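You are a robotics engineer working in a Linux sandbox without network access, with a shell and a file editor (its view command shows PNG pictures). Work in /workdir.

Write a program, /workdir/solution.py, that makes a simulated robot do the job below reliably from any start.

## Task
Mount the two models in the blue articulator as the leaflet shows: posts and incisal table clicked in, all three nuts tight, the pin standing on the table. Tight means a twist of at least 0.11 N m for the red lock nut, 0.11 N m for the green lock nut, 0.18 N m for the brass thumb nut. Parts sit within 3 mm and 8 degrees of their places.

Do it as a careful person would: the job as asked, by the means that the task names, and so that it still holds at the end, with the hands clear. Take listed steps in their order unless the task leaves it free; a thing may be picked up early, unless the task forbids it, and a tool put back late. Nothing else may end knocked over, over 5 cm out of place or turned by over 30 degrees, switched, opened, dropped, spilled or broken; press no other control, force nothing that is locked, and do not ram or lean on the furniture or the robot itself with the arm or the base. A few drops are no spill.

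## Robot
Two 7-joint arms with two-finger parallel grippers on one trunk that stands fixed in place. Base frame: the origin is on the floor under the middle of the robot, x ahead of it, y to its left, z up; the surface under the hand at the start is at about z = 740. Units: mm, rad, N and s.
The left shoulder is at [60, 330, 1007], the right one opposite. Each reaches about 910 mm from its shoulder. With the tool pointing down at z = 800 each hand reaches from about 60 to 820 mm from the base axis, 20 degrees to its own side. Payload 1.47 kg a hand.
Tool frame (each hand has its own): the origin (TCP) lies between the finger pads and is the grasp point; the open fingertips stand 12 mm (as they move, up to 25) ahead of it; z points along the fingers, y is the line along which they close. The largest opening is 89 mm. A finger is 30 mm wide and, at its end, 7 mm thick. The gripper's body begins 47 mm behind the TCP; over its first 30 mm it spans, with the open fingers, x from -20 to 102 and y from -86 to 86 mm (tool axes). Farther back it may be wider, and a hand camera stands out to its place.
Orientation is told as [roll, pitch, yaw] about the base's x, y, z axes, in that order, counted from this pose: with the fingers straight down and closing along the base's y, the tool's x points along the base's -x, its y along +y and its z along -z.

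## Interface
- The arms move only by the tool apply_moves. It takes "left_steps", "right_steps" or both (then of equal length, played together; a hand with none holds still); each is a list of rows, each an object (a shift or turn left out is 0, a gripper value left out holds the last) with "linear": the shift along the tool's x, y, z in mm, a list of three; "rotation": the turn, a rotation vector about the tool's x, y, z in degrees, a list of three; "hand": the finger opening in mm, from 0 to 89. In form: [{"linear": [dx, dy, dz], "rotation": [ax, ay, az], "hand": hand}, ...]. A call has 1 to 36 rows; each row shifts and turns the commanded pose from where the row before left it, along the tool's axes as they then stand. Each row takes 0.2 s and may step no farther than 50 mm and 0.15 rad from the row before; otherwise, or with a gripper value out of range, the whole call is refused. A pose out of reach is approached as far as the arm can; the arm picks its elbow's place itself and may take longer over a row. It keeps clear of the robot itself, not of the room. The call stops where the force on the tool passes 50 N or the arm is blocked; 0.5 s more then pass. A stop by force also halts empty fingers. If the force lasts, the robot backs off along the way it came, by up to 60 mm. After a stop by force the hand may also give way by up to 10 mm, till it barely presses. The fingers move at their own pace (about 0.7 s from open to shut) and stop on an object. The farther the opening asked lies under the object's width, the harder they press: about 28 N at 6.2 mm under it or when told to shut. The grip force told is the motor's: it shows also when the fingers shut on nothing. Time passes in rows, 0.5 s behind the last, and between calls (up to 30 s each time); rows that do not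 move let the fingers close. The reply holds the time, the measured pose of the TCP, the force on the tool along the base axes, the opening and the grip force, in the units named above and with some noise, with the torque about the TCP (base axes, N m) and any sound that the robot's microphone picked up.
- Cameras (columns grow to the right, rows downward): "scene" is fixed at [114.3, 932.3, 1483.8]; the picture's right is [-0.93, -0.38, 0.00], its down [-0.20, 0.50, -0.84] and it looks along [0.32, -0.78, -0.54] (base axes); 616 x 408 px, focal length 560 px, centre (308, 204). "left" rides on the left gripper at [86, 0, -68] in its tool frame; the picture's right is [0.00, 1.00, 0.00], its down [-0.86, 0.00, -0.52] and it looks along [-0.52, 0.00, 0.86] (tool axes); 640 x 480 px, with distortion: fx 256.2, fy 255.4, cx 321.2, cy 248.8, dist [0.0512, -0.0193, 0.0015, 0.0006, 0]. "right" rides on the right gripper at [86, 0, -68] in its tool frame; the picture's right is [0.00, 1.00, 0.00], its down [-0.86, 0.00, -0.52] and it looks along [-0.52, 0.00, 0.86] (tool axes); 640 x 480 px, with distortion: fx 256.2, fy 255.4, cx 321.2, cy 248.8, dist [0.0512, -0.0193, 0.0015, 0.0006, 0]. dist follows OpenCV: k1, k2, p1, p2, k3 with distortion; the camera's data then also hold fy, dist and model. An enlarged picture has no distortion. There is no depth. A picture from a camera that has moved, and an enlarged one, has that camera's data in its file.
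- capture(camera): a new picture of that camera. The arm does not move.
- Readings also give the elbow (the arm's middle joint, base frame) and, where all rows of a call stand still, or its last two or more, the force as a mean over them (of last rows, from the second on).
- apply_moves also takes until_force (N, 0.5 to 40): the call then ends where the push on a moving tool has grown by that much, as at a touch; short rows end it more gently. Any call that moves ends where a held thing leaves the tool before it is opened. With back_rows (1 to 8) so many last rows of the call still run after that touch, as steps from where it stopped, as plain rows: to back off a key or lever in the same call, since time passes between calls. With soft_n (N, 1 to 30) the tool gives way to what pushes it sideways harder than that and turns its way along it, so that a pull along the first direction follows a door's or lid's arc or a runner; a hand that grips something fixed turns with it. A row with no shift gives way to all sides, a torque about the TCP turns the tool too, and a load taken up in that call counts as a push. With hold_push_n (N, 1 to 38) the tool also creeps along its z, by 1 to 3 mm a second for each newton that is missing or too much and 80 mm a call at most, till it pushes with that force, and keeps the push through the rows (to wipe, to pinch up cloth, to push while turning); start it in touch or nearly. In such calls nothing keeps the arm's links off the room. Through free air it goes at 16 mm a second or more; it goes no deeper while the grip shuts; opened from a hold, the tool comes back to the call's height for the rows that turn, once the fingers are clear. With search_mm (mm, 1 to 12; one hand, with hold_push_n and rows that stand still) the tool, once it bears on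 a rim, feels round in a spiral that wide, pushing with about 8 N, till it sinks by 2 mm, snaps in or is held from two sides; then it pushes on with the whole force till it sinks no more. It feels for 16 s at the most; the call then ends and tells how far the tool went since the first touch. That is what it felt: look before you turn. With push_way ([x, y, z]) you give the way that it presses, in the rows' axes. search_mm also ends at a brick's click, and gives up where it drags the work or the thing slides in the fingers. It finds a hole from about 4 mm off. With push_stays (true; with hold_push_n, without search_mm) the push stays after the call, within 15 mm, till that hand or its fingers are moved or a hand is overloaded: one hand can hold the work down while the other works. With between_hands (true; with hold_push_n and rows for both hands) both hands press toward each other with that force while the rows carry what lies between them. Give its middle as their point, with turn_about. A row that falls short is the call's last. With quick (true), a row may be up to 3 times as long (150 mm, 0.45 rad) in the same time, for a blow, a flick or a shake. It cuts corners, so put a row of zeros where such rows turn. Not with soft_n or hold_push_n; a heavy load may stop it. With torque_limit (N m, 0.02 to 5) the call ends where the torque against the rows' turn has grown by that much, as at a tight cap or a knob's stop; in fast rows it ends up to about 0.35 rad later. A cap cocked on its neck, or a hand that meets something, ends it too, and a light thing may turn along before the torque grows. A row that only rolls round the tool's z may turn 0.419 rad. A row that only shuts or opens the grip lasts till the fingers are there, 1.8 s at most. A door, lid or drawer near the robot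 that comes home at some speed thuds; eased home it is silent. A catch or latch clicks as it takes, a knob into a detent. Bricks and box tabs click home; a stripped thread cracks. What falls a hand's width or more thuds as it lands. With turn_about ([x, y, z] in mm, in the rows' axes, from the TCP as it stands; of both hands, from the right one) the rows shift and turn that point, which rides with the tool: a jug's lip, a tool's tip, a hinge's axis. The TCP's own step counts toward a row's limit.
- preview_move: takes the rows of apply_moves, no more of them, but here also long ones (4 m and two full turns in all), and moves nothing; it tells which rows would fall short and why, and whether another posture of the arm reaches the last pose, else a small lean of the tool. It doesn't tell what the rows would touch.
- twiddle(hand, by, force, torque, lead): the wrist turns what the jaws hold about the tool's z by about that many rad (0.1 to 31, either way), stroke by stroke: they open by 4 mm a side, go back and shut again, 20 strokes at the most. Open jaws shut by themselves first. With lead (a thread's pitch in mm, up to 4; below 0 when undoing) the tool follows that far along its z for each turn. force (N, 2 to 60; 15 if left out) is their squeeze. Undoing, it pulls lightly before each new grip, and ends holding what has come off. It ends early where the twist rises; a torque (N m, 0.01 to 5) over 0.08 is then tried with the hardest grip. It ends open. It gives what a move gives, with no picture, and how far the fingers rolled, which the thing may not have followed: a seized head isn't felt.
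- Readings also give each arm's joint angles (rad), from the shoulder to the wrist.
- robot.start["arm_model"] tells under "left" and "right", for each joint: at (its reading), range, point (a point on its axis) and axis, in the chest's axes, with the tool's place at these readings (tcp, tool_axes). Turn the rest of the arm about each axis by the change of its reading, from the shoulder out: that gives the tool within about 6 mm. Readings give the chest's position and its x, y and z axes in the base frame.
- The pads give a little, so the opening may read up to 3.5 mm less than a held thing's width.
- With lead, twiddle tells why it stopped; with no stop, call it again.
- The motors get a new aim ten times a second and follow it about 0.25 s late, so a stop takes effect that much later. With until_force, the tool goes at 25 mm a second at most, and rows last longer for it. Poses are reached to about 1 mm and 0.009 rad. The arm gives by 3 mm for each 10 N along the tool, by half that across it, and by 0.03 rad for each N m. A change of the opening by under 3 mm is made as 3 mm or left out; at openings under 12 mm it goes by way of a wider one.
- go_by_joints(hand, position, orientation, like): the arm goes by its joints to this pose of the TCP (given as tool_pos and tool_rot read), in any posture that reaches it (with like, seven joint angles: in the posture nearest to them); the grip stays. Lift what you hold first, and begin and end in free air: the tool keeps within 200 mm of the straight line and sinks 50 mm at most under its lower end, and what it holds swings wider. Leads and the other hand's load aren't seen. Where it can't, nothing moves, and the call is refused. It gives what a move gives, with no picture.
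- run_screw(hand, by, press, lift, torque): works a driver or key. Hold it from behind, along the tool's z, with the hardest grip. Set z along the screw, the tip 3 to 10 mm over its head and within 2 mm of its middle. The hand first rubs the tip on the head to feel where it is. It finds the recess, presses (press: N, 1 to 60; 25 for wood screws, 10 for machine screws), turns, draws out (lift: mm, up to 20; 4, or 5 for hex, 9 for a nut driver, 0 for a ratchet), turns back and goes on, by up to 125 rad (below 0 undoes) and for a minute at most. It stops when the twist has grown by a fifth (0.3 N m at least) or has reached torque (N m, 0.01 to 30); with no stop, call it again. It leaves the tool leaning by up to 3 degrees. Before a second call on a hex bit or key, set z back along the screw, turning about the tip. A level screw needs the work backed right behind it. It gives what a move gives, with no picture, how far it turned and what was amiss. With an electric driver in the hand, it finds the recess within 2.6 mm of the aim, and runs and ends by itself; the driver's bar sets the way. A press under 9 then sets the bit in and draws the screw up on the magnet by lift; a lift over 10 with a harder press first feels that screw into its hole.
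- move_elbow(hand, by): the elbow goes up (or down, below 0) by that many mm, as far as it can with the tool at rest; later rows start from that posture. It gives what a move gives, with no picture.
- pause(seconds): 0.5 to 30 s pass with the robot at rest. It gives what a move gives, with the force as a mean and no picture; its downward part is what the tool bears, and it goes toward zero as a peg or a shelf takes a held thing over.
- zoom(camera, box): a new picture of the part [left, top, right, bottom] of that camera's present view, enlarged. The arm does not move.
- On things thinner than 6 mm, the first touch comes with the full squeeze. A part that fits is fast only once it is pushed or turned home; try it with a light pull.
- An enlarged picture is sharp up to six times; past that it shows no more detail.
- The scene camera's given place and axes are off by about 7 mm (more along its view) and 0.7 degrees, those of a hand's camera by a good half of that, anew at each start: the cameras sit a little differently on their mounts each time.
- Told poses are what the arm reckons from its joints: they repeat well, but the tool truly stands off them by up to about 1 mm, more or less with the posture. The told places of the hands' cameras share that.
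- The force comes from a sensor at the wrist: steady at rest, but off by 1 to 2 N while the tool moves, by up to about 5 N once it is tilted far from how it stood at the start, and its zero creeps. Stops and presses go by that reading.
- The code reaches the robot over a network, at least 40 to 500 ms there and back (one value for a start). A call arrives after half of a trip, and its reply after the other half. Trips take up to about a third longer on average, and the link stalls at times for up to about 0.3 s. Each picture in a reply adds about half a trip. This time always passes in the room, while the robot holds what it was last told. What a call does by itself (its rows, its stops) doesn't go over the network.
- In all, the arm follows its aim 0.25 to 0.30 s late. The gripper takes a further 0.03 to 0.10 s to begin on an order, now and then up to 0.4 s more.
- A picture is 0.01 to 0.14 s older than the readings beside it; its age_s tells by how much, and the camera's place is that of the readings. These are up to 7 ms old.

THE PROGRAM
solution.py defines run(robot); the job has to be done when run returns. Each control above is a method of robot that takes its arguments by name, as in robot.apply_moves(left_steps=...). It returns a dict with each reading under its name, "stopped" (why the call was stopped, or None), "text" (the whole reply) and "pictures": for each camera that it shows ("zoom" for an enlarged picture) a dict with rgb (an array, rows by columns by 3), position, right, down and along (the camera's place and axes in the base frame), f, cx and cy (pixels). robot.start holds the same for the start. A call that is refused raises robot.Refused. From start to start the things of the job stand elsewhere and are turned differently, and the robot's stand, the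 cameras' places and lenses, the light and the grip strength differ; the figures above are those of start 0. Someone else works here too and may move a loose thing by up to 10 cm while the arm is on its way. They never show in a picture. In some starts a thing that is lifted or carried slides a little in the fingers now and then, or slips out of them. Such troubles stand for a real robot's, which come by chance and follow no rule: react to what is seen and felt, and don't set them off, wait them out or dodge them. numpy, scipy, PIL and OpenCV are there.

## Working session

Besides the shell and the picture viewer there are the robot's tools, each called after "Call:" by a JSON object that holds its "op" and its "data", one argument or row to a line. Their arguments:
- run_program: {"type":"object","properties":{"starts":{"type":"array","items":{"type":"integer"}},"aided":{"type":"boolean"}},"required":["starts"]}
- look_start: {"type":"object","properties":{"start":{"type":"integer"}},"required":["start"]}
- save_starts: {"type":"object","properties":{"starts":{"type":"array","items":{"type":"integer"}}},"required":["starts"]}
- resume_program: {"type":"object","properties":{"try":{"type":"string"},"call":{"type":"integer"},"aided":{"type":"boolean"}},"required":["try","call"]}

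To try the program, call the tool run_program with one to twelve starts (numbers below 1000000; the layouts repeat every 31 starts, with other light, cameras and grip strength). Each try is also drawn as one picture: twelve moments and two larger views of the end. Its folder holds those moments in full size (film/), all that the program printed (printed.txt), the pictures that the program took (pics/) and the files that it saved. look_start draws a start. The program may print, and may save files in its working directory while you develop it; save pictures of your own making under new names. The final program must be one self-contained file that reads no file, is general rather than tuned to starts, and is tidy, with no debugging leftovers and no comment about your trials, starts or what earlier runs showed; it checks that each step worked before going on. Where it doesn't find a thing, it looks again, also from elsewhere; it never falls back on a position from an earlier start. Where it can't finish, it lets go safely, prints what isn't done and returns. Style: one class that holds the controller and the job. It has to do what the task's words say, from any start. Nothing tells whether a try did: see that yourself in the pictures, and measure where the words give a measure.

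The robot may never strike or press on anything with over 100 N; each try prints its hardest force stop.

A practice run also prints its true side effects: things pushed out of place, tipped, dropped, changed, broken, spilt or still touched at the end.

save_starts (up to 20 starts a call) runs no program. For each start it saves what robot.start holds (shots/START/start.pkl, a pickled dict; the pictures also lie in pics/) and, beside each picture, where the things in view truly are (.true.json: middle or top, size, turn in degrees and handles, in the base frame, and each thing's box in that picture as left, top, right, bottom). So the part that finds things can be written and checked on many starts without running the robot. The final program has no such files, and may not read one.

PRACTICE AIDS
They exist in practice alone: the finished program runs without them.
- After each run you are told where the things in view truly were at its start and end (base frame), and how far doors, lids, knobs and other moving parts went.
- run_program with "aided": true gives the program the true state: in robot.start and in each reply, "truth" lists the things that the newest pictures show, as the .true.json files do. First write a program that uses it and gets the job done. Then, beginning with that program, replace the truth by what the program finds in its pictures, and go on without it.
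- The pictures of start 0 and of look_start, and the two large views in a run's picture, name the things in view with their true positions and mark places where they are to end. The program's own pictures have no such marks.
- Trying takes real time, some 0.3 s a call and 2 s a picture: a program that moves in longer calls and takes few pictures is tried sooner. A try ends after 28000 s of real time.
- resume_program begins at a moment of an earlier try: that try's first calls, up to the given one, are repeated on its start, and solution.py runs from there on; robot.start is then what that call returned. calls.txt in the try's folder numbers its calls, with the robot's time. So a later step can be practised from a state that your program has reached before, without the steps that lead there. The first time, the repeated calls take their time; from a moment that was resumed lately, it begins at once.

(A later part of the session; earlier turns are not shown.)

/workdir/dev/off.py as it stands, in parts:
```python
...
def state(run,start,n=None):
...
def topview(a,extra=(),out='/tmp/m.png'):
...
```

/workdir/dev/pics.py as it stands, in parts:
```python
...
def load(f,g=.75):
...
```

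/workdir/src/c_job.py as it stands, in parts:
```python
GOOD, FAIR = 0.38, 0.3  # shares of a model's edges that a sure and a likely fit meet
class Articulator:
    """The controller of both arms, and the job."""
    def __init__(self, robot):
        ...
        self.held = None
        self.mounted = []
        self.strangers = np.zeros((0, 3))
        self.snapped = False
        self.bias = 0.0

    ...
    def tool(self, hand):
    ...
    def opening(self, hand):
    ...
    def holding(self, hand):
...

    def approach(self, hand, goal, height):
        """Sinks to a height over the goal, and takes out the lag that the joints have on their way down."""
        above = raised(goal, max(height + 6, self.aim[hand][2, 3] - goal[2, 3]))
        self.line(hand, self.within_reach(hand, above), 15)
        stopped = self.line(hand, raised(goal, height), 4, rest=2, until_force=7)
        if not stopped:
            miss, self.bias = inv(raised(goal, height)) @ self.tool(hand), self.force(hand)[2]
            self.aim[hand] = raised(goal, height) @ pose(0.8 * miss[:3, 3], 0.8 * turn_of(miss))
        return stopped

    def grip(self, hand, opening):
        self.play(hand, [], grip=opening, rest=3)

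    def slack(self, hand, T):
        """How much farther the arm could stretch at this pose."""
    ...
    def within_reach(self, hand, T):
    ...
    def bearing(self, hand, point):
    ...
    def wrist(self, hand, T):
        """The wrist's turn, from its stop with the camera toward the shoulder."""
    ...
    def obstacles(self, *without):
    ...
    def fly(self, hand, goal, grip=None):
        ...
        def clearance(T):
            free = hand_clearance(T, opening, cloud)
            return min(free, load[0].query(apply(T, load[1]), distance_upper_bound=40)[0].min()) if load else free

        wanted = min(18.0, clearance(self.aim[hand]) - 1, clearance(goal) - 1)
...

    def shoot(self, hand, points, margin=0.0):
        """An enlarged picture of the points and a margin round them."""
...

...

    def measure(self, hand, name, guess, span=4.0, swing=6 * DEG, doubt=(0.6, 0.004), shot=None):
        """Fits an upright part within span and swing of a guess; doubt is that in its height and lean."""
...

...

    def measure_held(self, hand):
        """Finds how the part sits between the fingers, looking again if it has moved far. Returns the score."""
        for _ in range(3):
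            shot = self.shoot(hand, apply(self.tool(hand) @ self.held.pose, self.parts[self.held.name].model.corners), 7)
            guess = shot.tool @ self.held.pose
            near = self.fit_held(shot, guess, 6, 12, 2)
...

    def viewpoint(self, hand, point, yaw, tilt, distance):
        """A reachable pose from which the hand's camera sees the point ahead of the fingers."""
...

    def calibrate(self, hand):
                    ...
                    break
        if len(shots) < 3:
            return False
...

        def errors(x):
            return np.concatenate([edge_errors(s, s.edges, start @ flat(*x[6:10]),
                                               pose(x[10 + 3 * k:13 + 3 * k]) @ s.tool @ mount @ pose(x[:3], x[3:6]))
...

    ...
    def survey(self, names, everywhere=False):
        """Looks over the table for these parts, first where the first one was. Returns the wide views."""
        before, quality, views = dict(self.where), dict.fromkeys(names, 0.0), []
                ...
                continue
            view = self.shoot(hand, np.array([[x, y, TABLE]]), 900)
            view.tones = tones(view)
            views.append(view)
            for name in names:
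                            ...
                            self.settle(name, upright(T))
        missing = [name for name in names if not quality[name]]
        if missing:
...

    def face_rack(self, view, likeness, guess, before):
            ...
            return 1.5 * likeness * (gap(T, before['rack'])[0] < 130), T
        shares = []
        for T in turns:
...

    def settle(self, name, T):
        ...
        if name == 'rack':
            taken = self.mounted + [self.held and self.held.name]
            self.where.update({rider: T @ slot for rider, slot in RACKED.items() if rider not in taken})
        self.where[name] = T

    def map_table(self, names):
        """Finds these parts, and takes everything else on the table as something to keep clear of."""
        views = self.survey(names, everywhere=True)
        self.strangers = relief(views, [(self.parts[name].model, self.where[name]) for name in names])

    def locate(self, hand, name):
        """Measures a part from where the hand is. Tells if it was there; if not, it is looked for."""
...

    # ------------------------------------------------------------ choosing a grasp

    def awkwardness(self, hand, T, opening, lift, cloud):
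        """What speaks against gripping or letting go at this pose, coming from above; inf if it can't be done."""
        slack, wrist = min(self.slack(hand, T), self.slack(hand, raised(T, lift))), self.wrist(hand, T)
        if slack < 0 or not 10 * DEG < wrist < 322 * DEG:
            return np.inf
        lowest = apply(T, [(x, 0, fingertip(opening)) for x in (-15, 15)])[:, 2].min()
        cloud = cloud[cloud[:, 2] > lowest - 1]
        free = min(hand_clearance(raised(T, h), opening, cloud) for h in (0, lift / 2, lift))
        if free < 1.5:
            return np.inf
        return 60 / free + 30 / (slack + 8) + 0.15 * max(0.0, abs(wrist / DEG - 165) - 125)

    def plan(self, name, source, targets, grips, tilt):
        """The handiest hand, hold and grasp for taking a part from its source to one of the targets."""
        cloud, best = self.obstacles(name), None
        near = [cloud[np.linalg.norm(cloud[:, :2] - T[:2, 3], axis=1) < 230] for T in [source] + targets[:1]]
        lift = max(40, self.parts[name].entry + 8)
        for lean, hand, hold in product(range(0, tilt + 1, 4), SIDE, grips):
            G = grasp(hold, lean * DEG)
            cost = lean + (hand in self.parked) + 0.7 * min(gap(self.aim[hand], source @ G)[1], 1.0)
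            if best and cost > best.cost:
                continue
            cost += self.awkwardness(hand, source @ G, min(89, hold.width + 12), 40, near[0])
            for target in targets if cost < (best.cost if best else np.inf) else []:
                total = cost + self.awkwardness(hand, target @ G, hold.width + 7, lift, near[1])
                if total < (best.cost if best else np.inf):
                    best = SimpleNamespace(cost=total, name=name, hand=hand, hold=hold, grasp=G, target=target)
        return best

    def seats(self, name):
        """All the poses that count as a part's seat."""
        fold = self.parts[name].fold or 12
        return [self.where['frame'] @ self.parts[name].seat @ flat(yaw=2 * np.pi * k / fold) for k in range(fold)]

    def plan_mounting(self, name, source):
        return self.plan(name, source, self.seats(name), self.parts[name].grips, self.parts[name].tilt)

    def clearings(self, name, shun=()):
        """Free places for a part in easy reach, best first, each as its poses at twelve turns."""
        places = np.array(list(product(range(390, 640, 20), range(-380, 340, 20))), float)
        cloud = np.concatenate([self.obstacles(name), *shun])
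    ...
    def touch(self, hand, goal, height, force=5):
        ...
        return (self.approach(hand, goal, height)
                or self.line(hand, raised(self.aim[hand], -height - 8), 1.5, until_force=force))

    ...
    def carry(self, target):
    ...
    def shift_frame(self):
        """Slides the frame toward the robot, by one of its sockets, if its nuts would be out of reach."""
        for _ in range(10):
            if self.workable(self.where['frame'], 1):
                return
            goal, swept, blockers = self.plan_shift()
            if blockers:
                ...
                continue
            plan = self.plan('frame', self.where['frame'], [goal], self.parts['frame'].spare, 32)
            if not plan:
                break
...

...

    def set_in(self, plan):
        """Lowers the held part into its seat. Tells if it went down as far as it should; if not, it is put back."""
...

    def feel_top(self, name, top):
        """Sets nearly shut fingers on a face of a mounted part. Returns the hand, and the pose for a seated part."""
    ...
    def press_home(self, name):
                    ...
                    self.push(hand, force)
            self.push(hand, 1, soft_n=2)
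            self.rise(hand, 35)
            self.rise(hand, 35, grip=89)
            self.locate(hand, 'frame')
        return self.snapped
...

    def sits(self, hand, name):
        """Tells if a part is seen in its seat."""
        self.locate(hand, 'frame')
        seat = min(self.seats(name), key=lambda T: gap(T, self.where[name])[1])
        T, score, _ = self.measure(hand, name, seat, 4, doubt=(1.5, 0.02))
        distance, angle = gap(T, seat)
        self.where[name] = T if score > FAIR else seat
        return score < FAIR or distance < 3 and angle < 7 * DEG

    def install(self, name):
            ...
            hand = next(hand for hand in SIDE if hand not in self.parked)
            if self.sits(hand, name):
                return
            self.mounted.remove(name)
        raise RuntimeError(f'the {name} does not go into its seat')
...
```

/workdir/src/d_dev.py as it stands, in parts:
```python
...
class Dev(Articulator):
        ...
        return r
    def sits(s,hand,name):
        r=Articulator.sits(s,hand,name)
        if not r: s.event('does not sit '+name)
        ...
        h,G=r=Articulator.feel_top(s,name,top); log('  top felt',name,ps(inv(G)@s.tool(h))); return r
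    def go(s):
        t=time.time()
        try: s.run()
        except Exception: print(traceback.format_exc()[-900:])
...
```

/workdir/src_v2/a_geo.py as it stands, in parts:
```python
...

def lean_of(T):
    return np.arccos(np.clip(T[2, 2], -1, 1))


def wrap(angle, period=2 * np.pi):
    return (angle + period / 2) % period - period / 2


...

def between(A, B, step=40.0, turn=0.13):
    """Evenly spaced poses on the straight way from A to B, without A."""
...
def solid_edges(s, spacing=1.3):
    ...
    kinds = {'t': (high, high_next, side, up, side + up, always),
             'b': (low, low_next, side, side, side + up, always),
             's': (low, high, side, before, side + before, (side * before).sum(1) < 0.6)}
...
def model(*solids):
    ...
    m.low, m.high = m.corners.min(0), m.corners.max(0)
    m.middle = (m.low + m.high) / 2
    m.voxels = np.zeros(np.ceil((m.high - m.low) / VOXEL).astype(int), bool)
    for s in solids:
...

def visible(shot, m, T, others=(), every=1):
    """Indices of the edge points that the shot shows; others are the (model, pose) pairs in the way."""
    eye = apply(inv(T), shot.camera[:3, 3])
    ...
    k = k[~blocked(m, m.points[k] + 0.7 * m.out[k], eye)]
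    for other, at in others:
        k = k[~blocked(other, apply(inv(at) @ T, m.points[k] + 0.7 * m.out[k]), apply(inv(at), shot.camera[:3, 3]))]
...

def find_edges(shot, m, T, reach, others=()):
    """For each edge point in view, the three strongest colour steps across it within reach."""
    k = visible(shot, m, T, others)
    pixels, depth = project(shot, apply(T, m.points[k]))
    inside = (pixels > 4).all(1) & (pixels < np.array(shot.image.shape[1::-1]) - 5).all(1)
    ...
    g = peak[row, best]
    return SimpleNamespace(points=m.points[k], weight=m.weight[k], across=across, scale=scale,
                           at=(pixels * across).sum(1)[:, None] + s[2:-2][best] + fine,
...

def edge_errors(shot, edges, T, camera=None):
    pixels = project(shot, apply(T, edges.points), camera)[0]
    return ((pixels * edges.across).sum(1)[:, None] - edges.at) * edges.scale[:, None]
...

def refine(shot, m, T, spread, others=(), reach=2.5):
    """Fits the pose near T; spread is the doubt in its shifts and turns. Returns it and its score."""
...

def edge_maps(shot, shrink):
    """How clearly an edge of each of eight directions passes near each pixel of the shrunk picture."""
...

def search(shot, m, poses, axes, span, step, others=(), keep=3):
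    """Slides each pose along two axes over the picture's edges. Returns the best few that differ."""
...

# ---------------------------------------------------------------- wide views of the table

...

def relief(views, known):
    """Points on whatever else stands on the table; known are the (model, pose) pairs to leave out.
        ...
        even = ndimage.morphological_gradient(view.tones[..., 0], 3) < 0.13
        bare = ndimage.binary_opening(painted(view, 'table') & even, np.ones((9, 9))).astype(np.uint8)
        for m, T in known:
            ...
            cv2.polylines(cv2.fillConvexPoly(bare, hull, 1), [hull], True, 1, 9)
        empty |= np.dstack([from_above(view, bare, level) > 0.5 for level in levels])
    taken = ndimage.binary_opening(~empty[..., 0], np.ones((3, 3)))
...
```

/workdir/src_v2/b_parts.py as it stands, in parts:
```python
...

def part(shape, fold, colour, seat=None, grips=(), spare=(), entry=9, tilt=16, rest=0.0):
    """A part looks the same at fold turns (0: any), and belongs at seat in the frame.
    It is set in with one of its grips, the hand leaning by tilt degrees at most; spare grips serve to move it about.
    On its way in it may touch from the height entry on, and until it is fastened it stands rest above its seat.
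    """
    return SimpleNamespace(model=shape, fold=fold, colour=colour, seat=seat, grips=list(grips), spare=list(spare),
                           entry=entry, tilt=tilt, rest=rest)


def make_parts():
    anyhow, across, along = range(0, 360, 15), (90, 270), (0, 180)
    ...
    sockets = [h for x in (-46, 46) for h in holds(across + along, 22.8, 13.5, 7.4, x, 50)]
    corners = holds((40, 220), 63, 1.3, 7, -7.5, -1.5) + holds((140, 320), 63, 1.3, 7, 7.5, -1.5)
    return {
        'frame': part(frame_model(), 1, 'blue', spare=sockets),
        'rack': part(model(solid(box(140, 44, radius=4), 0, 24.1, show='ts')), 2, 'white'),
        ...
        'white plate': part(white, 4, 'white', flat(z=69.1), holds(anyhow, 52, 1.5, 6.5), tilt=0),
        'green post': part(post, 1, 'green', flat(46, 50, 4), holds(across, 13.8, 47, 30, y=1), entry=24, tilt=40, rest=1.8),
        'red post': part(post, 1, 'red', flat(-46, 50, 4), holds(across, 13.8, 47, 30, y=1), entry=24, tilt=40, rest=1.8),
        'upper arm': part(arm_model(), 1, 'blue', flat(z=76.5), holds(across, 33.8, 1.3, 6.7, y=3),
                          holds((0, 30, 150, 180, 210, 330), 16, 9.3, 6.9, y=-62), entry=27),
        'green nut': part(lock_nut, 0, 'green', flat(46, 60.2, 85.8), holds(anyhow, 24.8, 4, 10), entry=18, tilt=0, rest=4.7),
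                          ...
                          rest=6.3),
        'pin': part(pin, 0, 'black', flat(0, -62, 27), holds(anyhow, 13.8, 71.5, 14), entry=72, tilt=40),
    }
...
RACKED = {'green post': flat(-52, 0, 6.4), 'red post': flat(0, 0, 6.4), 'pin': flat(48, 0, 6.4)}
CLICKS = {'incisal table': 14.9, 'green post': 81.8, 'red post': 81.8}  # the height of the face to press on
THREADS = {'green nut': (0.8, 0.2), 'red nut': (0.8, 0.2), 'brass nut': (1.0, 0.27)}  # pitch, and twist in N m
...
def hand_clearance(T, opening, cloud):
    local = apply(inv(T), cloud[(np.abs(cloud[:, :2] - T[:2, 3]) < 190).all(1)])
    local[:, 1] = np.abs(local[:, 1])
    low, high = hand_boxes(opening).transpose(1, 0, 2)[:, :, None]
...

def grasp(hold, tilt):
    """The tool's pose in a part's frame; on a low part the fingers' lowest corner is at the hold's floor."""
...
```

```bash
cd /workdir; export OMP_NUM_THREADS=1; python3 - <<'E'
f='/workdir/src/c_job.py'; s=open(f).read()
def rep(a,b):
    global s
    assert s.count(a)==1,(s.count(a),a); s=s.replace(a,b)
a=s.index('    def approach('); b=s.index('    def grip(')
s=s[:a]+'''    def approach(self, hand, goal, height):
        """Sinks to about a height over the goal, taking out the lag that friction leaves in the joints."""
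        self.line(hand, self.within_reach(hand, raised(goal, max(height + 4, self.aim[hand][2, 3] - goal[2, 3]))), 15)
        for level in height + np.array([4, 2, 1, 0, -0.5, -1, -1.5]):
            stopped = self.line(hand, raised(goal, level), 4, rest=2, until_force=7)
            if stopped:
                return stopped
            miss, self.bias = inv(raised(goal, level)) @ self.tool(hand), self.force(hand)[2]
            if level < height + 3 and np.hypot(*(self.tool(hand) - goal)[:2, 3]) < 0.35:
                break
            self.aim[hand] = raised(goal, level) @ pose(0.8 * miss[:3, 3], 0.6 * turn_of(miss))
        return None

'''+s[b:]
rep('''                or self.line(hand, raised(self.aim[hand], -height - 8), 1.5, until_force=force))''',
    '''                or self.line(hand, raised(goal, -8), 1.5, until_force=force))''')
rep('''        cloud, best = self.obstacles(name), None
        near = [cloud[np.linalg.norm(cloud[:, :2] - T[:2, 3], axis=1) < 230] for T in [source] + targets[:1]]
''','''        clouds, best = [self.obstacles(name), self.obstacles(name, *self.mounted * (name == 'frame'))], None
        near = [cloud[np.linalg.norm(cloud[:, :2] - T[:2, 3], axis=1) < 230] for cloud, T in zip(clouds, [source] + targets)]
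''')
rep('''        """Slides the frame toward the robot, by one of its sockets, if its nuts would be out of reach."""
        for _ in range(10):
            if self.workable(self.where['frame'], 1):
                return
''','''        """Slides the frame toward the robot, by a socket or a post, if its lock nuts would be out of reach."""
        for _ in range(10):
            if self.workable(self.where['frame'], -5 if self.mounted else 1) or 'red nut' in self.mounted:
                return
''')
rep('''            plan = self.plan('frame', self.where['frame'], [goal], self.parts['frame'].spare, 32)
''','''            handles = self.parts['frame'].grips if 'red post' in self.mounted else self.parts['frame'].spare
            plan = self.plan('frame', self.where['frame'], [goal], handles, 32)
''')
a=s.index('    def set_in('); b=s.index('    def feel_top(')
s=s[:a]+'''    def true_seat(self, hand, name, place):
        """A part's seat, shifted as far as the part that it goes onto stands off its own."""
        seat, base = self.where['frame'] @ place, BASES.get(name)
        if not base:
            return seat
        T, score, _ = self.measure(hand, base, self.where[base], 3, 3 * DEG, (0.6, 0.01))
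        if score > GOOD + 0.1:
            self.where[base] = T
        point = raised(seat, self.parts[name].snug - 4)[:3, 3]
        shift = apply(self.where[base] @ inv(self.nearest_seat(base)), point) - point
        return pose(np.clip(shift, -3, 3) * [1, 1, 0]) @ seat

    def set_in(self, plan):
        """Lowers the held part into its seat. Tells if it went down as far as it should; if not, it is put back."""
        name, hand, p = plan.name, plan.hand, self.parts[plan.name]
        place, force = inv(self.where['frame']) @ plan.target, 3 if name in THREADS or name == 'pin' else 8
        for attempt in range(6):
            if not self.carry(self.where['frame'] @ place):
                return False
            if not self.locate(hand, 'frame'):
                continue
            seat = self.true_seat(hand, name, place)
            goal, highest = seat @ inv(self.held.pose), p.rest + 1.2 + 0.2 * attempt
            if not self.held.sure or self.slack(hand, raised(goal, p.entry + 6)) < -5:
                break
            self.touch(hand, goal, p.snug)
            self.push(hand, force)
            crosswise = name == 'white plate' and 2.5 < self.offset(seat)[0] < 6.5
            if self.offset(seat)[0] > highest + 1 and not crosswise and (attempt or name.endswith('post')):
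                self.push(hand, 10, search_mm=4)
                self.push(hand, force)
            high, aside = self.offset(seat)
            if p.rest * (name not in CLICKS) - 2 < high < highest and aside < 3.5:
                return True
            self.rise(hand, p.entry + 10 - min(high, p.entry))
            if crosswise:
                place = min((place @ flat(yaw=way * np.pi / 2) for way in (-1, 1)),
                            key=lambda T: abs(self.wrist(hand, self.where['frame'] @ T @ inv(self.held.pose)) - 165 * DEG))
        self.put_back()
        return False

'''+s[b:]
rep('''            self.push(hand, 1, soft_n=2)
            self.rise(hand, 35)
''','''            self.push(hand, 1, soft_n=2)
            self.grip(hand, 14)
            self.rise(hand, 35)
''')
rep('''    def plan_mounting(self''','''    def nearest_seat(self, name):
        return min(self.seats(name), key=lambda T: gap(T, self.where[name])[1])

    def plan_mounting(self''')
rep('''    def sits(self, hand, name):
        """Tells if a part is seen in its seat."""
        self.locate(hand, 'frame')
        seat = min(self.seats(name), key=lambda T: gap(T, self.where[name])[1])
        T, score, _ = self.measure(hand, name, seat, 4, doubt=(1.5, 0.02))
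        distance, angle = gap(T, seat)
        self.where[name] = T if score > FAIR else seat
        return score < FAIR or distance < 3 and angle < 7 * DEG
''','''    def sits(self, hand, name, leeway):
        """Tells if a part is seen in its seat, level and true to within the leeway, in mm and degrees."""
        self.locate(hand, 'frame')
        seat = self.nearest_seat(name)
        T, score, _ = self.measure(hand, name, seat, 4, doubt=(1.5, 0.02))
        distance, angle = gap(T, seat)
        self.where[name] = T if score > FAIR else seat
        return score < FAIR or distance < leeway and lean_of(T) < leeway * DEG and angle < 2 * leeway * DEG
''')
rep('''        for _ in range(10):
            self.shift_frame()
''','''        leeway = 3.5 if name in CLICKS or name in THREADS or name == 'pin' else 2.3
        for _ in range(10):
            self.shift_frame()
''')
rep('''            if self.sits(hand, name):
                return
''','''            if self.sits(hand, name, leeway):
                return
            leeway = min(3.5, leeway + 0.4)
''')
open(f,'w').write(s)
f='/workdir/src/b_parts.py'; s=open(f).read()
rep('entry=9, tilt=16, rest=0.0):','entry=9, snug=None, tilt=16, rest=0.0):')
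rep('''    On its way in it may touch from the height entry on, and until it is fastened it stands rest above its seat.
''','''    On its way in it may touch from the height entry on, and has little play from snug on.
    Until it is fastened it stands rest above its seat.
''')
rep('entry=entry, tilt=tilt','entry=entry, snug=snug or entry, tilt=tilt')
rep("y=-62), entry=27)","y=-62), entry=27, snug=11, rest=0.4)")
rep("entry=72, tilt=40)","entry=72, tilt=40, rest=0.4)")
rep("""    corners = holds(""","""    posts = [h for x in (-46, 46) for h in holds(across, 13.8, 40, 20, x, 50)]
    corners = holds(""")
rep("'blue', spare=sockets)","'blue', grips=posts, spare=sockets)")
rep("CLICKS = {","""BASES = {'upper arm': 'white plate', 'green nut': 'green post', 'red nut': 'red post', 'brass nut': 'white plate',
         'pin': 'upper arm'}
CLICKS = {""")
open(f,'w').write(s)
f='/workdir/src/d_dev.py'; s=open(f).read()
rep('''    def sits(s,hand,name):
        r=Articulator.sits(s,hand,name)''','''    def approach(s,hand,goal,height):
        s._miss=[]; s._goal=goal; r=Articulator.approach(s,hand,goal,height); log('  approach',' '.join(s._miss)); s._goal=None; return r
    def touch(s,hand,goal,*a):
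        r=Articulator.touch(s,hand,goal,*a); log('  touch',(s.tool(hand)-goal)[:3,3].round(1),f'{gap(s.tool(hand),goal)[1]/DEG:.1f}'); return r
    def line(s,hand,*a,**k):
        r=Articulator.line(s,hand,*a,**k)
        if getattr(s,'_goal',None) is not None: s._miss.append('%.1f,%.1f'%tuple((s.tool(hand)-s._goal)[:2,3]))
        return r
    def sits(s,hand,name,*a):
        r=Articulator.sits(s,hand,name,*a)''')
rep('''    def go(s):
        t=time.time()
        try: s.run()''','''    def go(s,job=None):
        t=time.time()
        try: (job or s.run)()''')
open(f,'w').write(s)
E
ls runs/022_start46/st; cat > dev/x.py <<'E'
def run(robot):
    d=Dev(robot,'/workdir/runs/022_start46/st/172.pkl')
    d.go(lambda:[d.install(n) for n in ORDER[4:9]])
E
./build.sh dev/x.py
```

```text
131.pkl
152.pkl
172.pkl
194.pkl
222.pkl
255.pkl
289.pkl
66.pkl
99.pkl
```

Call:
{"op": "resume_program", "data": {
  "try": "022_start46",
  "call": 172,
  "aided": true
}}

```text
start 46: the program ran to its end; ended at 631 s after 167 calls; force stops 0; side effects: none; picture: runs/023_start46/film.png
truly, at the start (base frame, mm): articulator frame middle [661.0, -23.0, 750.0], turned -104.0 degrees; incisal pin middle [676.0, 119.0, 789.0], turned -84.0 degrees; black mounting plate middle [375.0, 17.0, 746.0], turned 124.0 degrees; white mounting plate middle [721.0, 282.0, 755.0], turned 0.0 degrees; yellow lower model middle [400.0, 179.0, 752.0], turned -48.0 degrees; purple bite record middle [511.0, -32.0, 744.0], turned 145.0 degrees; green upper model middle [585.0, 247.0, 754.0], turned -163.0 degrees; upper arm middle [655.0, -190.0, 748.0], turned -81.0 degrees; red post middle [674.0, 166.0, 793.0], turned -84.0 degrees; red lock nut middle [475.0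, 45.0, 747.0], turned -44.0 degrees; green post middle [669.0, 218.0, 793.0], turned -84.0 degrees; green lock nut middle [433.0, -177.0, 747.0], turned -83.0 degrees; incisal table middle [499.0, -287.0, 747.0], turned 155.0 degrees; brass thumb nut middle [534.0, -114.0, 747.0], turned -124.0 degrees; small steel ring middle [499.0, 345.0, 767.0], turned -90.0 degrees; large steel ring middle [499.0, 425.0, 767.0], turned -90.0 degrees
truly, at the end (base frame, mm): articulator frame middle [615.0, 1.0, 750.0], turned -95.0 degrees; incisal pin middle [676.0, 119.0, 789.0], turned -84.0 degrees; black mounting plate middle [622.0, 0.0, 758.0], turned 85.0 degrees; white mounting plate middle [622.0, 0.0, 824.0], turned -95.0 degrees; yellow lower model middle [621.0, 0.0, 772.0], turned -95.0 degrees; purple bite record middle [618.0, 0.0, 784.0], turned -95.0 degrees; green upper model middle [621.0, 0.0, 800.0], turned -95.0 degrees; upper arm middle [613.0, 1.0, 825.0], turned -95.0 degrees; red post middle [678.0, 42.0, 791.0], turned -95.0 degrees; red lock nut middle [475.0, 45.0, 747.0], turned -44.0 degrees; green post middle [670.0, -50.0, 791.0], turned -95.0 degrees; green lock nut middle [433.0, -177.0, 747.0], turned -83.0 degrees; incisal table middle [560.0, 6.0, 760.0], turned 86.0 degrees; brass thumb nut middle [534.0, -114.0, 747.0], turned -124.0 degrees; post rack middle [671.0, 166.0, 752.0], turned -84.0 degrees; large steel ring middle [499.0, 425.0, 767.0], turned -90.0 degrees
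t=630.3 real=366 calls=339; #66 shift [-50.  30.] []
```

```bash
cd /workdir; grep -E "====|approach|touch|offset|felt" runs/023_start46/log.txt | sed 's/  */ /g' | cut -c1-130
```

```text
==== upper model: call 172 t=321.3
 approach -1.2,-0.8 -1.7,-0.2 -0.2,-0.2
 touch [ 0.7 -0.4 -0.1] 0.5
 offset [ 0.2 0.4 -0.3] rpy[ 0.2 -0.3 0.1] F[-0.3 0.3 7.7] bias -0.1
==== white plate: call 198 t=370.0
 approach -0.1,0.1 -0.2,0.5 0.6,0.1 -0.6,-0.3 -0.3,0.7 -0.0,-0.5 0.3,0.0
 touch [ 0.7 -0.2 4. ] 0.0
 offset [0.3 1.1 3.9] rpy[ 0.4 -0.1 0. ] F[-0.4 0.4 7.9] bias 0.4
 approach -0.3,0.4 -0.6,0.6 0.1,0.3
 touch [ 0.5 0.2 -0.4] 0.5
 offset [ 0.8 0.1 -0.4] rpy[-0.2 -0.3 0.4] F[-0.3 0.1 7.9] bias 0.6
==== green post: call 232 t=434.5
 approach 0.2,0.3 0.0,0.5 -0.2,-0.6 0.4,0.4 -0.6,0.1 0.3,0.5 -0.4,-0.4 0.2,0.6
 touch [0.4 0.3 1.2] 0.2
 offset [-0.3 0.6 1.1] rpy[0.1 0.2 0.3] F[ 0.1 -0.2 7.2] bias 0.3
 approach 1.1,-0.7 1.0,-0.5 0.2,-0.0
 touch [1.2 0.2 0.9] 0.2
 top felt green post [ 1.2 -0.3 -0.9] rpy[-0.1 -0.1 -0.1]
==== red post: call 273 t=512.0
 approach -0.4,0.4 0.3,0.4 -0.2,-0.5 -0.1,-0.4 0.4,0.8 -0.0,-0.3
 touch [ 0.3 0.1 15.6] 0.2
 offset [-0. 0.3 2.8] rpy[-0.1 0. -0.3] F[-0.1 -0.3 7.6] bias 0.4
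 approach -0.4,0.6 -0.5,0.4 0.4,0.1 0.0,0.1
 touch [ 0.2 -0.1 1.4] 0.2
 top felt red post [ 0.2 0.1 -1.4] rpy[-0.1 0.1 0.2]
==== upper arm: call 315 t=587.3
 approach 0.2,-0.1 -0.5,-0.6 0.1,0.3
 touch [0.4 0.5 0.5] 0.3
 offset [-0.3 0.3 0.4] rpy[ 0.4 -0. 0.1] F[0.2 0.6 5.1] bias -1.2
```

```bash
cd /workdir; export OMP_NUM_THREADS=1; rm -rf src_v2; cp -r src src_v2
python3 - <<'E'
def rep(a,b,n=1):
    global s
    assert s.count(a)==n,(s.count(a),a); s=s.replace(a,b)
def cut(a,b,new):
    global s
    i=s.index(a); j=s.index(b,i); s=s[:i]+new+s[j:]
f='/workdir/src/a_geo.py'; s=open(f).read()
rep('''def lean_of(T):
    return np.arccos(np.clip(T[2, 2], -1, 1))
''','''def lean_of(T):
    return np.arccos(np.clip(T[2, 2], -1, 1))


def standing(T):
    return lean_of(T) < 4 * DEG and T[2, 3] < TABLE + 2
''')
rep('''def between(A, B''','''def lattice(axes, span, step):
    """Shifts along the axes, up to span either way."""
    steps = np.arange(-round(span / step), round(span / step) + 1) * step
    return np.array(list(product(steps, repeat=len(axes)))) @ np.asarray(axes, float)


def attitudes(fold, spacing):
    """Evenly spread turns of a thing that looks the same at fold turns about its z (0: at any)."""
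    count, steps = int(4 * np.pi / spacing ** 2), int(2 * np.pi / spacing / fold) if fold else 1
    return [flat(yaw=2.39996 * k) @ pose(turn=(np.arccos(1 - (2 * k + 1) / count), 0, 0))
            @ flat(yaw=2 * np.pi * step / steps / max(fold, 1)) for k in range(count) for step in range(steps)]


def between(A, B''')
rep("'b': (low, low_next, side, side, side + up, always)","'b': (low, low_next, side, -up, side + up, always)")
rep('''def visible(shot, m, T, others=(), every=1):
    """Indices of the edge points that the shot shows; others are the (model, pose) pairs in the way."""''',
'''def visible(shot, m, T, every=1):
    """Indices of the edge points that the shot shows, with its others, (model, pose) pairs, in the way."""''')
rep("for other, at in others:","for other, at in shot.others:")
rep("def find_edges(shot, m, T, reach, others=()):","def find_edges(shot, m, T, reach):")
rep("k = visible(shot, m, T, others)\n","k = visible(shot, m, T)\n")
rep("return SimpleNamespace(points=m.points[k], weight","return SimpleNamespace(shot=shot, points=m.points[k], weight")
rep('''def edge_errors(shot, edges, T, camera=None):
    pixels = project(shot, apply''','''def edge_errors(edges, T, camera=None):
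    pixels = project(edges.shot, apply''')
cut('def refine(','def edge_maps(','''def refine(shots, m, T, spread, reach=2.5):
    """Fits the pose near T; spread is the doubt in its shifts and turns. Returns it and its score."""
    def moved(x):
        return T @ pose(m.middle) @ pose(x[:3], x[3:]) @ pose(-m.middle)

    x, score = np.zeros(6), 0.0
    finest = max(0.7, 2.2 * project(shots[0], apply(T, m.middle))[1] / shots[0].f)
    for width in np.maximum([reach, 0.6 * reach, 0.4 * reach, 0, 0], finest):
        edges = list(filter(None, (find_edges(shot, m, moved(x), width) for shot in shots)))
        if not edges:
            return T, 0.0
        x, score = solve(lambda y: np.concatenate([edge_errors(e, moved(y)) for e in edges]), edges, x,
                         np.array(spread), 0.4 * width)
    return moved(x), score


''')
cut('def search(','# ---------------------------------------------------------------- wide','''def search(shots, m, poses, shifts, step, keep=3, detail=500):
    """Slides each pose over the pictures' edges, by shifts about a step apart. Returns the best few that differ."""
    shrinks = [min(1.0, 1.3 * project(shot, apply(poses[0], m.middle))[1] / shot.f / step) for shot in shots]
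    layers, found = [(shot, shrink, edge_maps(shot, shrink)) for shot, shrink in zip(shots, shrinks)], []
    for T in poses:
        met, shown = np.zeros(len(shifts)), 0.0
        for shot, shrink, maps in layers:
            k = visible(shot, m, T, 1 + len(m.points) // detail)
            points = apply(T, m.points[k])
            along = project(shot, apply(T, m.points[k] + 0.2 * m.tangent[k]))[0] - project(shot, points)[0]
            direction = np.round(np.arctan2(along[:, 0], -along[:, 1]) * 8 / np.pi).astype(int) % 8
            pixels = ((project(shot, points + shifts[:, None])[0] + 0.5) * shrink + 1).astype(int)
            u, v = np.clip(pixels[..., 0], 0, maps.shape[2] - 1), np.clip(pixels[..., 1], 0, maps.shape[1] - 1)
            met, shown = met + maps[direction, v, u] @ m.weight[k], shown + m.weight[k].sum()
        if shown > 3:
            found.append((met.max() / shown ** 0.7, pose(shifts[met.argmax()]) @ T))
    best = []
    for _, T in sorted(found, key=lambda f: -f[0]):
        if len(best) < keep and all(np.dot(gap(T, B), [1, m.radius]) > 4 * step for B in best):
            best.append(T)
    return best


def fit_any_way(shots, m, fold, anchor, point):
    """Fits a model that may lie any way up, with its anchor near the point. Returns the pose and its score."""
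    step, space = max(1.5, m.radius / 12), np.eye(3)
    poses = [pose(point) @ turn @ pose(-anchor) for turn in attitudes(fold, 11 * DEG)]
    poses = [T for T in poses if apply(T, m.cloud)[:, 2].min() > TABLE - 14]
    poses = search(shots[:1], m, poses, lattice(shots[0].camera[:3, :2].T, 10, step), step, 200, 250)
    poses = search(shots, m, poses, lattice(space, 4 * step, step), step, 16, 250)
    fits = []
    for T in poses:
        near = [about(T, apply(T, m.middle), turn) for turn in lattice(space, 0.08, 0.08)]
        for T in search(shots, m, near, lattice(space, step, step / 2), step / 2, 1, 250):
            for reach in (step, 1.5):
                T, score = refine(shots, m, T, (3, 3, 3, 0.1, 0.1, 0.1 if fold else 1e-4), reach)
            shown = sum(m.weight[visible(shot, m, T)].sum() for shot in shots)
            if apply(T, m.cloud)[:, 2].min() > TABLE - 2:
                fits.append((score * shown ** 0.3, T, score))
    return max(fits, key=lambda fit: fit[0], default=(0, pose(point), 0.0))[1:]


''')
rep("    m.middle = (m.low + m.high) / 2\n","    m.middle, m.radius = (m.low + m.high) / 2, np.linalg.norm(m.high - m.low) / 2\n")
rep('''def relief(views, known):''','''def cover(view, mask, known, value):
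    """Paints over the (model, pose) pairs in a mask of the view."""
    mask = mask.astype(np.uint8)
    for m, T in known:
        hull = cv2.convexHull(project(view, apply(T, m.corners))[0].round().astype(np.int32))
        cv2.polylines(cv2.fillConvexPoly(mask, hull, value), [hull], True, value, 9)
    return mask


def lumps(views, colour, alike, cloud):
    """Middles and sizes of what has this colour in most views, apart from the (model, pose) pairs alike and the cloud."""
    levels = np.arange(3, 125, 4)
    masks = [cover(view, painted(view, colour), alike, 0) for view in views]
    votes = sum(np.dstack([from_above(view, mask, level) for level in levels]) for view, mask in zip(views, masks))
    cells = np.argwhere(votes > max(1.4, 0.6 * len(views) - 0.4))
    points = np.c_[GRID[cells[:, 0], cells[:, 1]], TABLE + levels[cells[:, 2]]]
    free, filled = cKDTree(cloud).query(points)[0] > 5.5, np.zeros(votes.shape, bool)
    filled[tuple(cells[free].T)] = True
    labels, weights = ndimage.label(filled)[0][tuple(cells.T)], votes[tuple(cells.T)] ** 6
    return [(np.average(points[labels == k], 0, weights[labels == k]), (labels == k).sum())
            for k in np.unique(labels[free]) if (labels == k).sum() > 8]


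def relief(views, known):''')
cut("        bare = ndimage.binary_opening(painted","        empty |=","""        bare = cover(view, ndimage.binary_opening(painted(view, 'table') & even, np.ones((9, 9))), known, 1)
""")
open(f,'w').write(s)

f='/workdir/src/b_parts.py'; s=open(f).read()
cut("def part(shape","def make_parts",'''def part(shape, fold, colour, seat=None, grips=(), spare=(), entry=9, snug=None, tilt=16, rest=0.0):
    """A part looks the same at fold turns (0: any), and belongs at seat in the frame.

    It is set in with one of its grips, the hand leaning by tilt degrees at most; spare grips serve to move it about.
    On its way in it may touch from the height entry on, and has little play from snug on.
    Until it is fastened it stands rest above its seat. Of a tall part only the head has its colour.
    """
    tall = shape.high[2] > 60
    return SimpleNamespace(model=shape, fold=fold, colour=colour, seat=seat, grips=list(grips), spare=list(spare),
                           entry=entry, snug=snug or entry, tilt=tilt, rest=rest, tall=tall,
                           head=shape.cloud[shape.cloud[:, 2] > 68 * tall].mean(0))


''')
rep("holds(across, 13.8, 47, 30, y=1), entry=24","stem, shaft, entry=24",2)
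rep("    corners = holds(","    stem, shaft = holds(across, 13.8, 47, 30, y=1), holds(along, 13.7, 28, 28)\n    corners = holds(")
rep('''    local = apply(inv(T), cloud[(np.abs(cloud[:, :2] - T[:2, 3]) < 190).all(1)])
''','''    local = apply(inv(T), cloud[(np.abs(cloud[:, :2] - apply(T, (0, 0, -135))[:2]) < 190).all(1)])
''')
rep('''def grasp(hold, tilt):''','''def heights(T, opening):
    """How far the fingers' rounded ends, and the rest of the hand, stand over the table."""
    low, high = hand_boxes(opening).transpose(1, 0, 2)
    low[:, 1] = -high[:, 1]
    lowest = np.minimum(low * T[2, :3], high * T[2, :3]).sum(1) + T[2, 3] - TABLE
    return lowest[0] + 3 * (abs(T[2, 0]) + abs(T[2, 2]) - 1), lowest[1:].min()


def grasp(hold, tilt):''')
s=s.rstrip()+'''


def grasps(grips, tilt):
    return [(hold, grasp(hold, lean * DEG)) for lean in range(0, tilt + 1, 4) for hold in grips]


def pinches(hold, source):
    """Grasps from all sides for a part that lies at source, with the fingers just clear of the table."""
    middle, tip, found = (hold.x, hold.y, hold.floor + hold.depth / 2), fingertip(hold.width), []
    for tilt in range(-180, 180, 6):
        T = source @ tool_pose(middle, hold.turn, tilt * DEG)
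        T = T @ pose((np.clip(20 * T[2, 0], -7, 7), 0, 9 - tip))
        T = raised(T, max(0.0, 1.3 - heights(T, hold.width + 12)[0]))
        x, _, z = apply(inv(T) @ source, middle)
        if lean_of(T @ DOWN) < 75 * DEG and abs(x) < 13 and z < tip - 2:
            found.append((hold, inv(source) @ T))
    return found


def landings(p, hold, spots):
    """Poses in which a held part touches the table at the spots, upright or tipped about the closing line."""
    axis, found = flat(yaw=hold.turn)[:3, 1], []
    for angle in [0] + [way * a for a in ((60, 75, 90) if p.tall else range(8, 181, 8)) for way in (-1, 1)]:
        T = pose(turn=axis * angle * DEG) @ pose(-p.model.middle)
        found += [spot @ raised(T, -apply(T, p.model.corners)[:, 2].min()) for spot in spots]
    return found


def drawback(p, T):
    """What speaks against letting go of a part in this pose: a squat one drops onto its base unless it leans far."""
    lean = lean_of(T) / DEG
    if p.tall:
        return 0.0 if lean < 5 else 250 + abs(lean - 90)
    return 0.8 * lean + 100 * np.clip((lean - 58) / 15, 0, 2)

'''
open(f,'w').write(s)

f='/workdir/src/c_job.py'; s=open(f).read()
rep("pose(0.8 * miss[:3, 3], 0.6 * turn_of(miss))","pose(0.6 * miss[:3, 3], 0.6 * turn_of(miss))")
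rep('''        self.mounted = []
''','''        self.mounted = []
        self.racked = set(RACKED)
        self.attempts = dict.fromkeys(ORDER, 0)
''')
rep('''            free = hand_clearance(T, opening, cloud)
            return min(free, load[0].query(apply(T, load[1]), distance_upper_bound=40)[0].min()) if load else free
''','''            free = min(hand_clearance(T, opening, cloud), *heights(T, opening))
            if load:
                points = apply(T, load[1])
                free = min(free, load[0].query(points, distance_upper_bound=40)[0].min(), points[:, 2].min() - TABLE)
            return free
''')
cut("    def shoot(","    def measure(",'''    def shoot(self, hand, points, margin=0.0, name=None):
        """An enlarged picture of the points and a margin round them, with what could hide the named part in it."""
        T, size = self.tool(hand), np.array(self.lens[hand]['rgb'].shape[1::-1])
        pixels = self.pixels(hand, T, np.concatenate([points + d for d in np.r_[np.eye(3)[:2], -np.eye(3)[:2]] * margin]))
        low, high = pixels.min(0) - 3, pixels.max(0) + 3
        half = size * np.clip(((high - low) / size).max(), 1 / 6, 1) / 2
        middle = np.clip((low + high) / 2, half, size - half)
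        area = np.round(np.r_[middle - half, middle + half]).astype(int).tolist()
        picture = self.robot.zoom(camera=hand, box=area)['pictures']['zoom']
        axes = np.stack([picture['right'], picture['down'], picture['along']], 1)
        T[:3, :3] = Rotation.from_matrix(axes @ MOUNT[:3, :3].T).as_matrix()
        carried = {self.held.name: T @ self.held.pose} if self.holding(hand) else {}
        others = [(self.parts[other].model, at) for other, at in {**self.where, **carried}.items()
                  if other != name and np.linalg.norm(at[:2, 3] - points[:, :2].mean(0)) < 200]
        return SimpleNamespace(hand=hand, tool=T, camera=T @ self.mount[hand], f=picture['f'], cx=picture['cx'],
                               cy=picture['cy'], image=cv2.GaussianBlur(picture['rgb'].astype(np.float32), (0, 0), 1.0),
                               others=[(finger_model(round(self.opening(hand))), T)] + others)

    def wide_view(self, hand):
        view = self.shoot(hand, apply(self.tool(hand), [(0, 0, 200)]), 900)
        view.tones = tones(view)
        return view

''')
cut("    def measure(","    def measure_held(",'''    def measure(self, hand, name, guess, span=4.0, swing=6 * DEG, doubt=(0.6, 0.004)):
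        """Fits a part within span and swing of a guess; doubt is that in its height and lean."""
        p = self.parts[name]
        shot = self.shoot(hand, apply(guess, p.model.corners), span + 2, name)
        step = max(1.0, span / 9)
        turn = 1.6 * step / np.linalg.norm((p.model.high - p.model.low)[:2] / 2.4)
        count = int(min(swing, np.pi / p.fold) / turn + 0.5) if p.fold else 0
        poses = [about(guess, guess[:3, 3], (0, 0, k * turn)) for k in range(-count, count + 1)]
        spread = (3, 3, doubt[0], doubt[1], doubt[1], 0.1 if p.fold else 1e-4)
        fits = [refine([shot], p.model, T, spread, 1.5 * step)
                for T in search([shot], p.model, poses, lattice(np.eye(3)[:2], span, step), step)]
        return max(fits, key=lambda fit: fit[1], default=(guess, 0.0)) + (shot,)

    def fit_held(self, shot, guess, span, swing, keep):
        """The best fit of the held part, slid by span and swung by swing degrees at most between the pads."""
        p, step = self.parts[self.held.name], max(1.0, span / 14)
        pads = apply(shot.tool, (0, 0, fingertip(self.opening(shot.hand)) - self.held.hold.depth / 2))
        poses = [about(guess, pads, shot.tool[:3, 1] * a * DEG) for a in range(-swing, swing + 1, 3)]
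        spread = (1, 1, 0.6, 0.03, 0.03, 0.04 if p.fold else 1e-4)
        starts = [guess] + search([shot], p.model, poses, lattice(shot.tool[:3, [0, 2]].T, span, step), step, keep)
        fits = [refine([shot], p.model, T, spread, 2.0) for T in starts]
        return max(fits, key=lambda fit: fit[1] + 0.03 * (fit is fits[0]))

''')
rep('''        for _ in range(3):
            shot = self.shoot(hand, apply(self.tool(hand) @ self.held.pose, self.parts[self.held.name].model.corners), 7)
''','''        name = self.held.name
        for _ in range(3):
            shot = self.shoot(hand, apply(self.tool(hand) @ self.held.pose, self.parts[name].model.corners), 7, name)
''')
cut("    def viewpoint(","        if len(shots) < 3:",'''    def go_round(self, hand, points, distance):
        """Stops the hand at up to five poses round the points, from which its camera sees them ahead of the fingers."""
        middle, cloud = (points.min(0) + points.max(0)) / 2, self.obstacles()
        sight = apply(self.mount[hand], (0, -0.17 * distance, 0.985 * distance))
        for turn, tilts in ((25, (-15, -25)), (85, (10, -5, -20)), (150, (0, 20, 35, 50)), (225, (20, 35, 5, 50)),
                            (295, (-10, 5, -25))):
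            for tilt in tilts:
                T = tool_pose(middle, self.bearing(hand, middle) + SIDE[hand] * turn * DEG, tilt * DEG)
                T = self.within_reach(hand, T @ pose(-sight))
                pixels = self.pixels(hand, T, points)
                seen = (pixels > 10).all() and (pixels < (630, 340)).all()
                if seen and 10 * DEG < self.wrist(hand, T) < 320 * DEG and hand_clearance(T, 89, cloud) > 25:
                    if self.travel(hand, T, 89):
                        yield T
                    break

    def calibrate(self, hand):
        """Finds how the camera sits on the hand, from views of the frame all round."""
        frame, shots = self.parts['frame'].model, []
        for _ in self.go_round(hand, apply(self.where['frame'], frame.corners), 240):
            guess = shots[-1].seen if shots else self.where['frame']
            T, _, shot = self.measure(hand, 'frame', guess, 18, 6 * DEG, (5, 0.015))
            shot.seen, score = refine([shot], frame, T, (3, 3, 5, 0.02, 0.02, 0.02))
            shot.edges = find_edges(shot, frame, shot.seen, 0.8)
            shots += [shot] * int(score > 0.4)
''')
rep("edge_errors(s, s.edges, start","edge_errors(s.edges, start")
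rep('''first where the first one was. Returns the wide views."""''','''first where the first one was. Returns the views, and what is missing."""''')
rep('''            view = self.shoot(hand, np.array([[x, y, TABLE]]), 900)
            view.tones = tones(view)
''','''            view = self.wide_view(hand)
''')
cut("        missing = [name for name in names if not quality","        shares = []",'''        return views, [name for name in names if not quality[name]]

    def face_rack(self, view, likeness, guess, before):
        """Tells the rack from other white bars, and which way round it stands, by its last place or its posts."""
        posts, turns = ('green post', 'red post'), [guess, guess @ flat(yaw=np.pi)]
        if 'rack' in before:
            T = min(turns, key=lambda T: gap(T, before['rack'])[1])
            return 1.5 * likeness * (gap(T, before['rack'])[0] < 130), T
''')
rep('''            taken = self.mounted + [self.held and self.held.name]
            self.where.update({rider: T @ slot for rider, slot in RACKED.items() if rider not in taken})
''','''            self.where.update({rider: T @ RACKED[rider] for rider in self.racked})
''')
rep('''        views = self.survey(names, everywhere=True)
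''','''        views, missing = self.survey(names, everywhere=True)
        if missing:
            raise RuntimeError('cannot find the ' + ' or the '.join(missing))
''')
cut("    def locate(","    # ------------------------------------------------------------ choosing",'''    def hunt(self, name):
        """Looks round the place where a part was last, and finds it whichever way up it lies. Tells if it did."""
        p, last = self.parts[name], self.where[name]
        place = np.r_[apply(last, p.model.middle)[:2], TABLE]
        hand = max(SIDE, key=lambda hand: self.slack(hand, tool_pose(place, 0)))
        alike = [(self.parts[other].model, T) for other, T in self.where.items()
                 if other != name and self.parts[other].colour == p.colour]
        views = [self.wide_view(hand) for _ in self.go_round(hand, place + lattice(np.eye(3)[:2], 40, 40), 280)]
        found = lumps(views, p.colour, alike, self.obstacles(name)) if len(views) > 1 else []
        found = [(np.linalg.norm(point - place) - 25 * np.log(size), point) for point, size in found
                 if cKDTree(self.strangers[:, :2]).query(point[:2])[0] > 6]
        for _, point in sorted(found, key=lambda f: f[0])[:3]:
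            reach = np.linalg.norm(p.model.corners - p.head, axis=1).max() + 6
            ring = point + np.c_[circle(reach, corners=8), np.zeros(8)]
            shots = [self.shoot(hand, ring, 0, name) for _ in self.go_round(hand, point + 0.6 * (ring - point), 220)]
            shots.sort(key=lambda shot: -painted_share(shot, point, p.colour))
            T, score = fit_any_way(shots, p.model, p.fold, p.head, point) if len(shots) > 1 else (last, 0.0)
            if score > GOOD:
                self.racked.discard(name)
                self.where[name] = upright(T) if standing(T) else T
                return True
        return False

    def find(self, name, fallen=False):
        """Looks for a part that has been moved, on its own or with the rack, or that has fallen."""
        last = self.where[name]
        if name in self.racked:
            self.survey(['rack'])
            if gap(last, self.where[name])[0] > 6:
                return
        ways = [] if name in RACKED else [lambda: not self.survey([name])[1]]
        if name in ORDER:
            ways.insert(0 if fallen else 1, lambda: self.hunt(name))
        if not any(way() for way in 2 * ways):
            raise RuntimeError(f'cannot find the {name}')

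    def locate(self, hand, name):
        """Measures a part from where the hand is. Tells if it was there; if not, it is looked for."""
        guess = self.where[name]
        tumbled = lean_of(guess) > 10 * DEG
        for span, swing in ((5, 6 * DEG), (16, 25 * DEG))[:2 - tumbled]:
            T, score, _ = self.measure(hand, name, guess, span, swing, (0.6, 0.004) if standing(guess) else (0.8, 0.03))
            if score > (FAIR if tumbled else GOOD):
                self.settle(name, upright(T) if standing(guess) else guess if tumbled and gap(T, guess)[0] < 2 else T)
                return True
        self.find(name, tumbled)
        return False

''')
cut("    def awkwardness(","    def seats(",'''    def awkwardness(self, hand, T, opening, lift, cloud):
        """What speaks against gripping or letting go at this pose, coming from above; inf if it can't be done."""
        lean, (tips, body) = lean_of(T @ DOWN) / DEG, heights(T, opening)
        if lean > 80 or tips < 0.3 or body < 3:
            return np.inf
        slack, wrist = min(self.slack(hand, T), self.slack(hand, raised(T, lift))), abs(self.wrist(hand, T) / DEG - 166)
        if slack < 0 or wrist > 156 - max(0.0, lean - 25):
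            return np.inf
        cloud = cloud[cloud[:, 2] > TABLE + min(tips, body) - 2]
        free = min(body + 10, *(hand_clearance(raised(T, h), opening, cloud) for h in (0, lift / 2, lift)))
        if free < 1.5:
            return np.inf
        return lean / 2 + 60 / free + 30 / (slack + 8) + 0.15 * max(0.0, wrist - 125)

    def best_target(self, name, hand, hold, G, targets, cloud, limit=np.inf):
        """The cost and pose of the best target for a part in the grasp G, if one comes under the limit."""
        p, best = self.parts[name], (limit, None)
        for target in targets:
            cost = drawback(p, target)
            if cost < best[0]:
                cost += self.awkwardness(hand, target @ G, hold.width + 7, max(40, p.entry + 8), cloud)
                best = (cost, target) if cost < best[0] else best
        return best

    def plan(self, name, source, targets, ways, limit=np.inf):
        """The handiest hand, and of the ways a hold and grasp, for taking a part from its source to one of the targets."""
        clouds = [self.obstacles(*[name] * (lean_of(source) < 10 * DEG)),
                  self.obstacles(name, *self.mounted * (name == 'frame'))]
        near = [cloud[np.linalg.norm(cloud[:, :2] - T[:2, 3], axis=1) < 340] for cloud, T in zip(clouds, [source] + targets)]
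        best = None
        for (hold, G), hand in product(ways, SIDE):
            cost = (hand in self.parked) + 0.7 * min(gap(self.aim[hand], source @ G)[1], 1.0)
            if cost + lean_of(source @ G @ DOWN) / DEG / 2 < limit:
                cost += self.awkwardness(hand, source @ G, min(89, hold.width + 12), 40, near[0])
            if cost + lean_of(source @ G @ DOWN) / DEG / 2 < limit:
                more, target = self.best_target(name, hand, hold, G, targets, near[1], limit - cost)
                if target is not None:
                    limit = cost + more
                    best = SimpleNamespace(cost=limit, name=name, hand=hand, hold=hold, grasp=G, target=target)
        return best

''')
open(f,'w').write(s)
E
```

```text
(no output)
```

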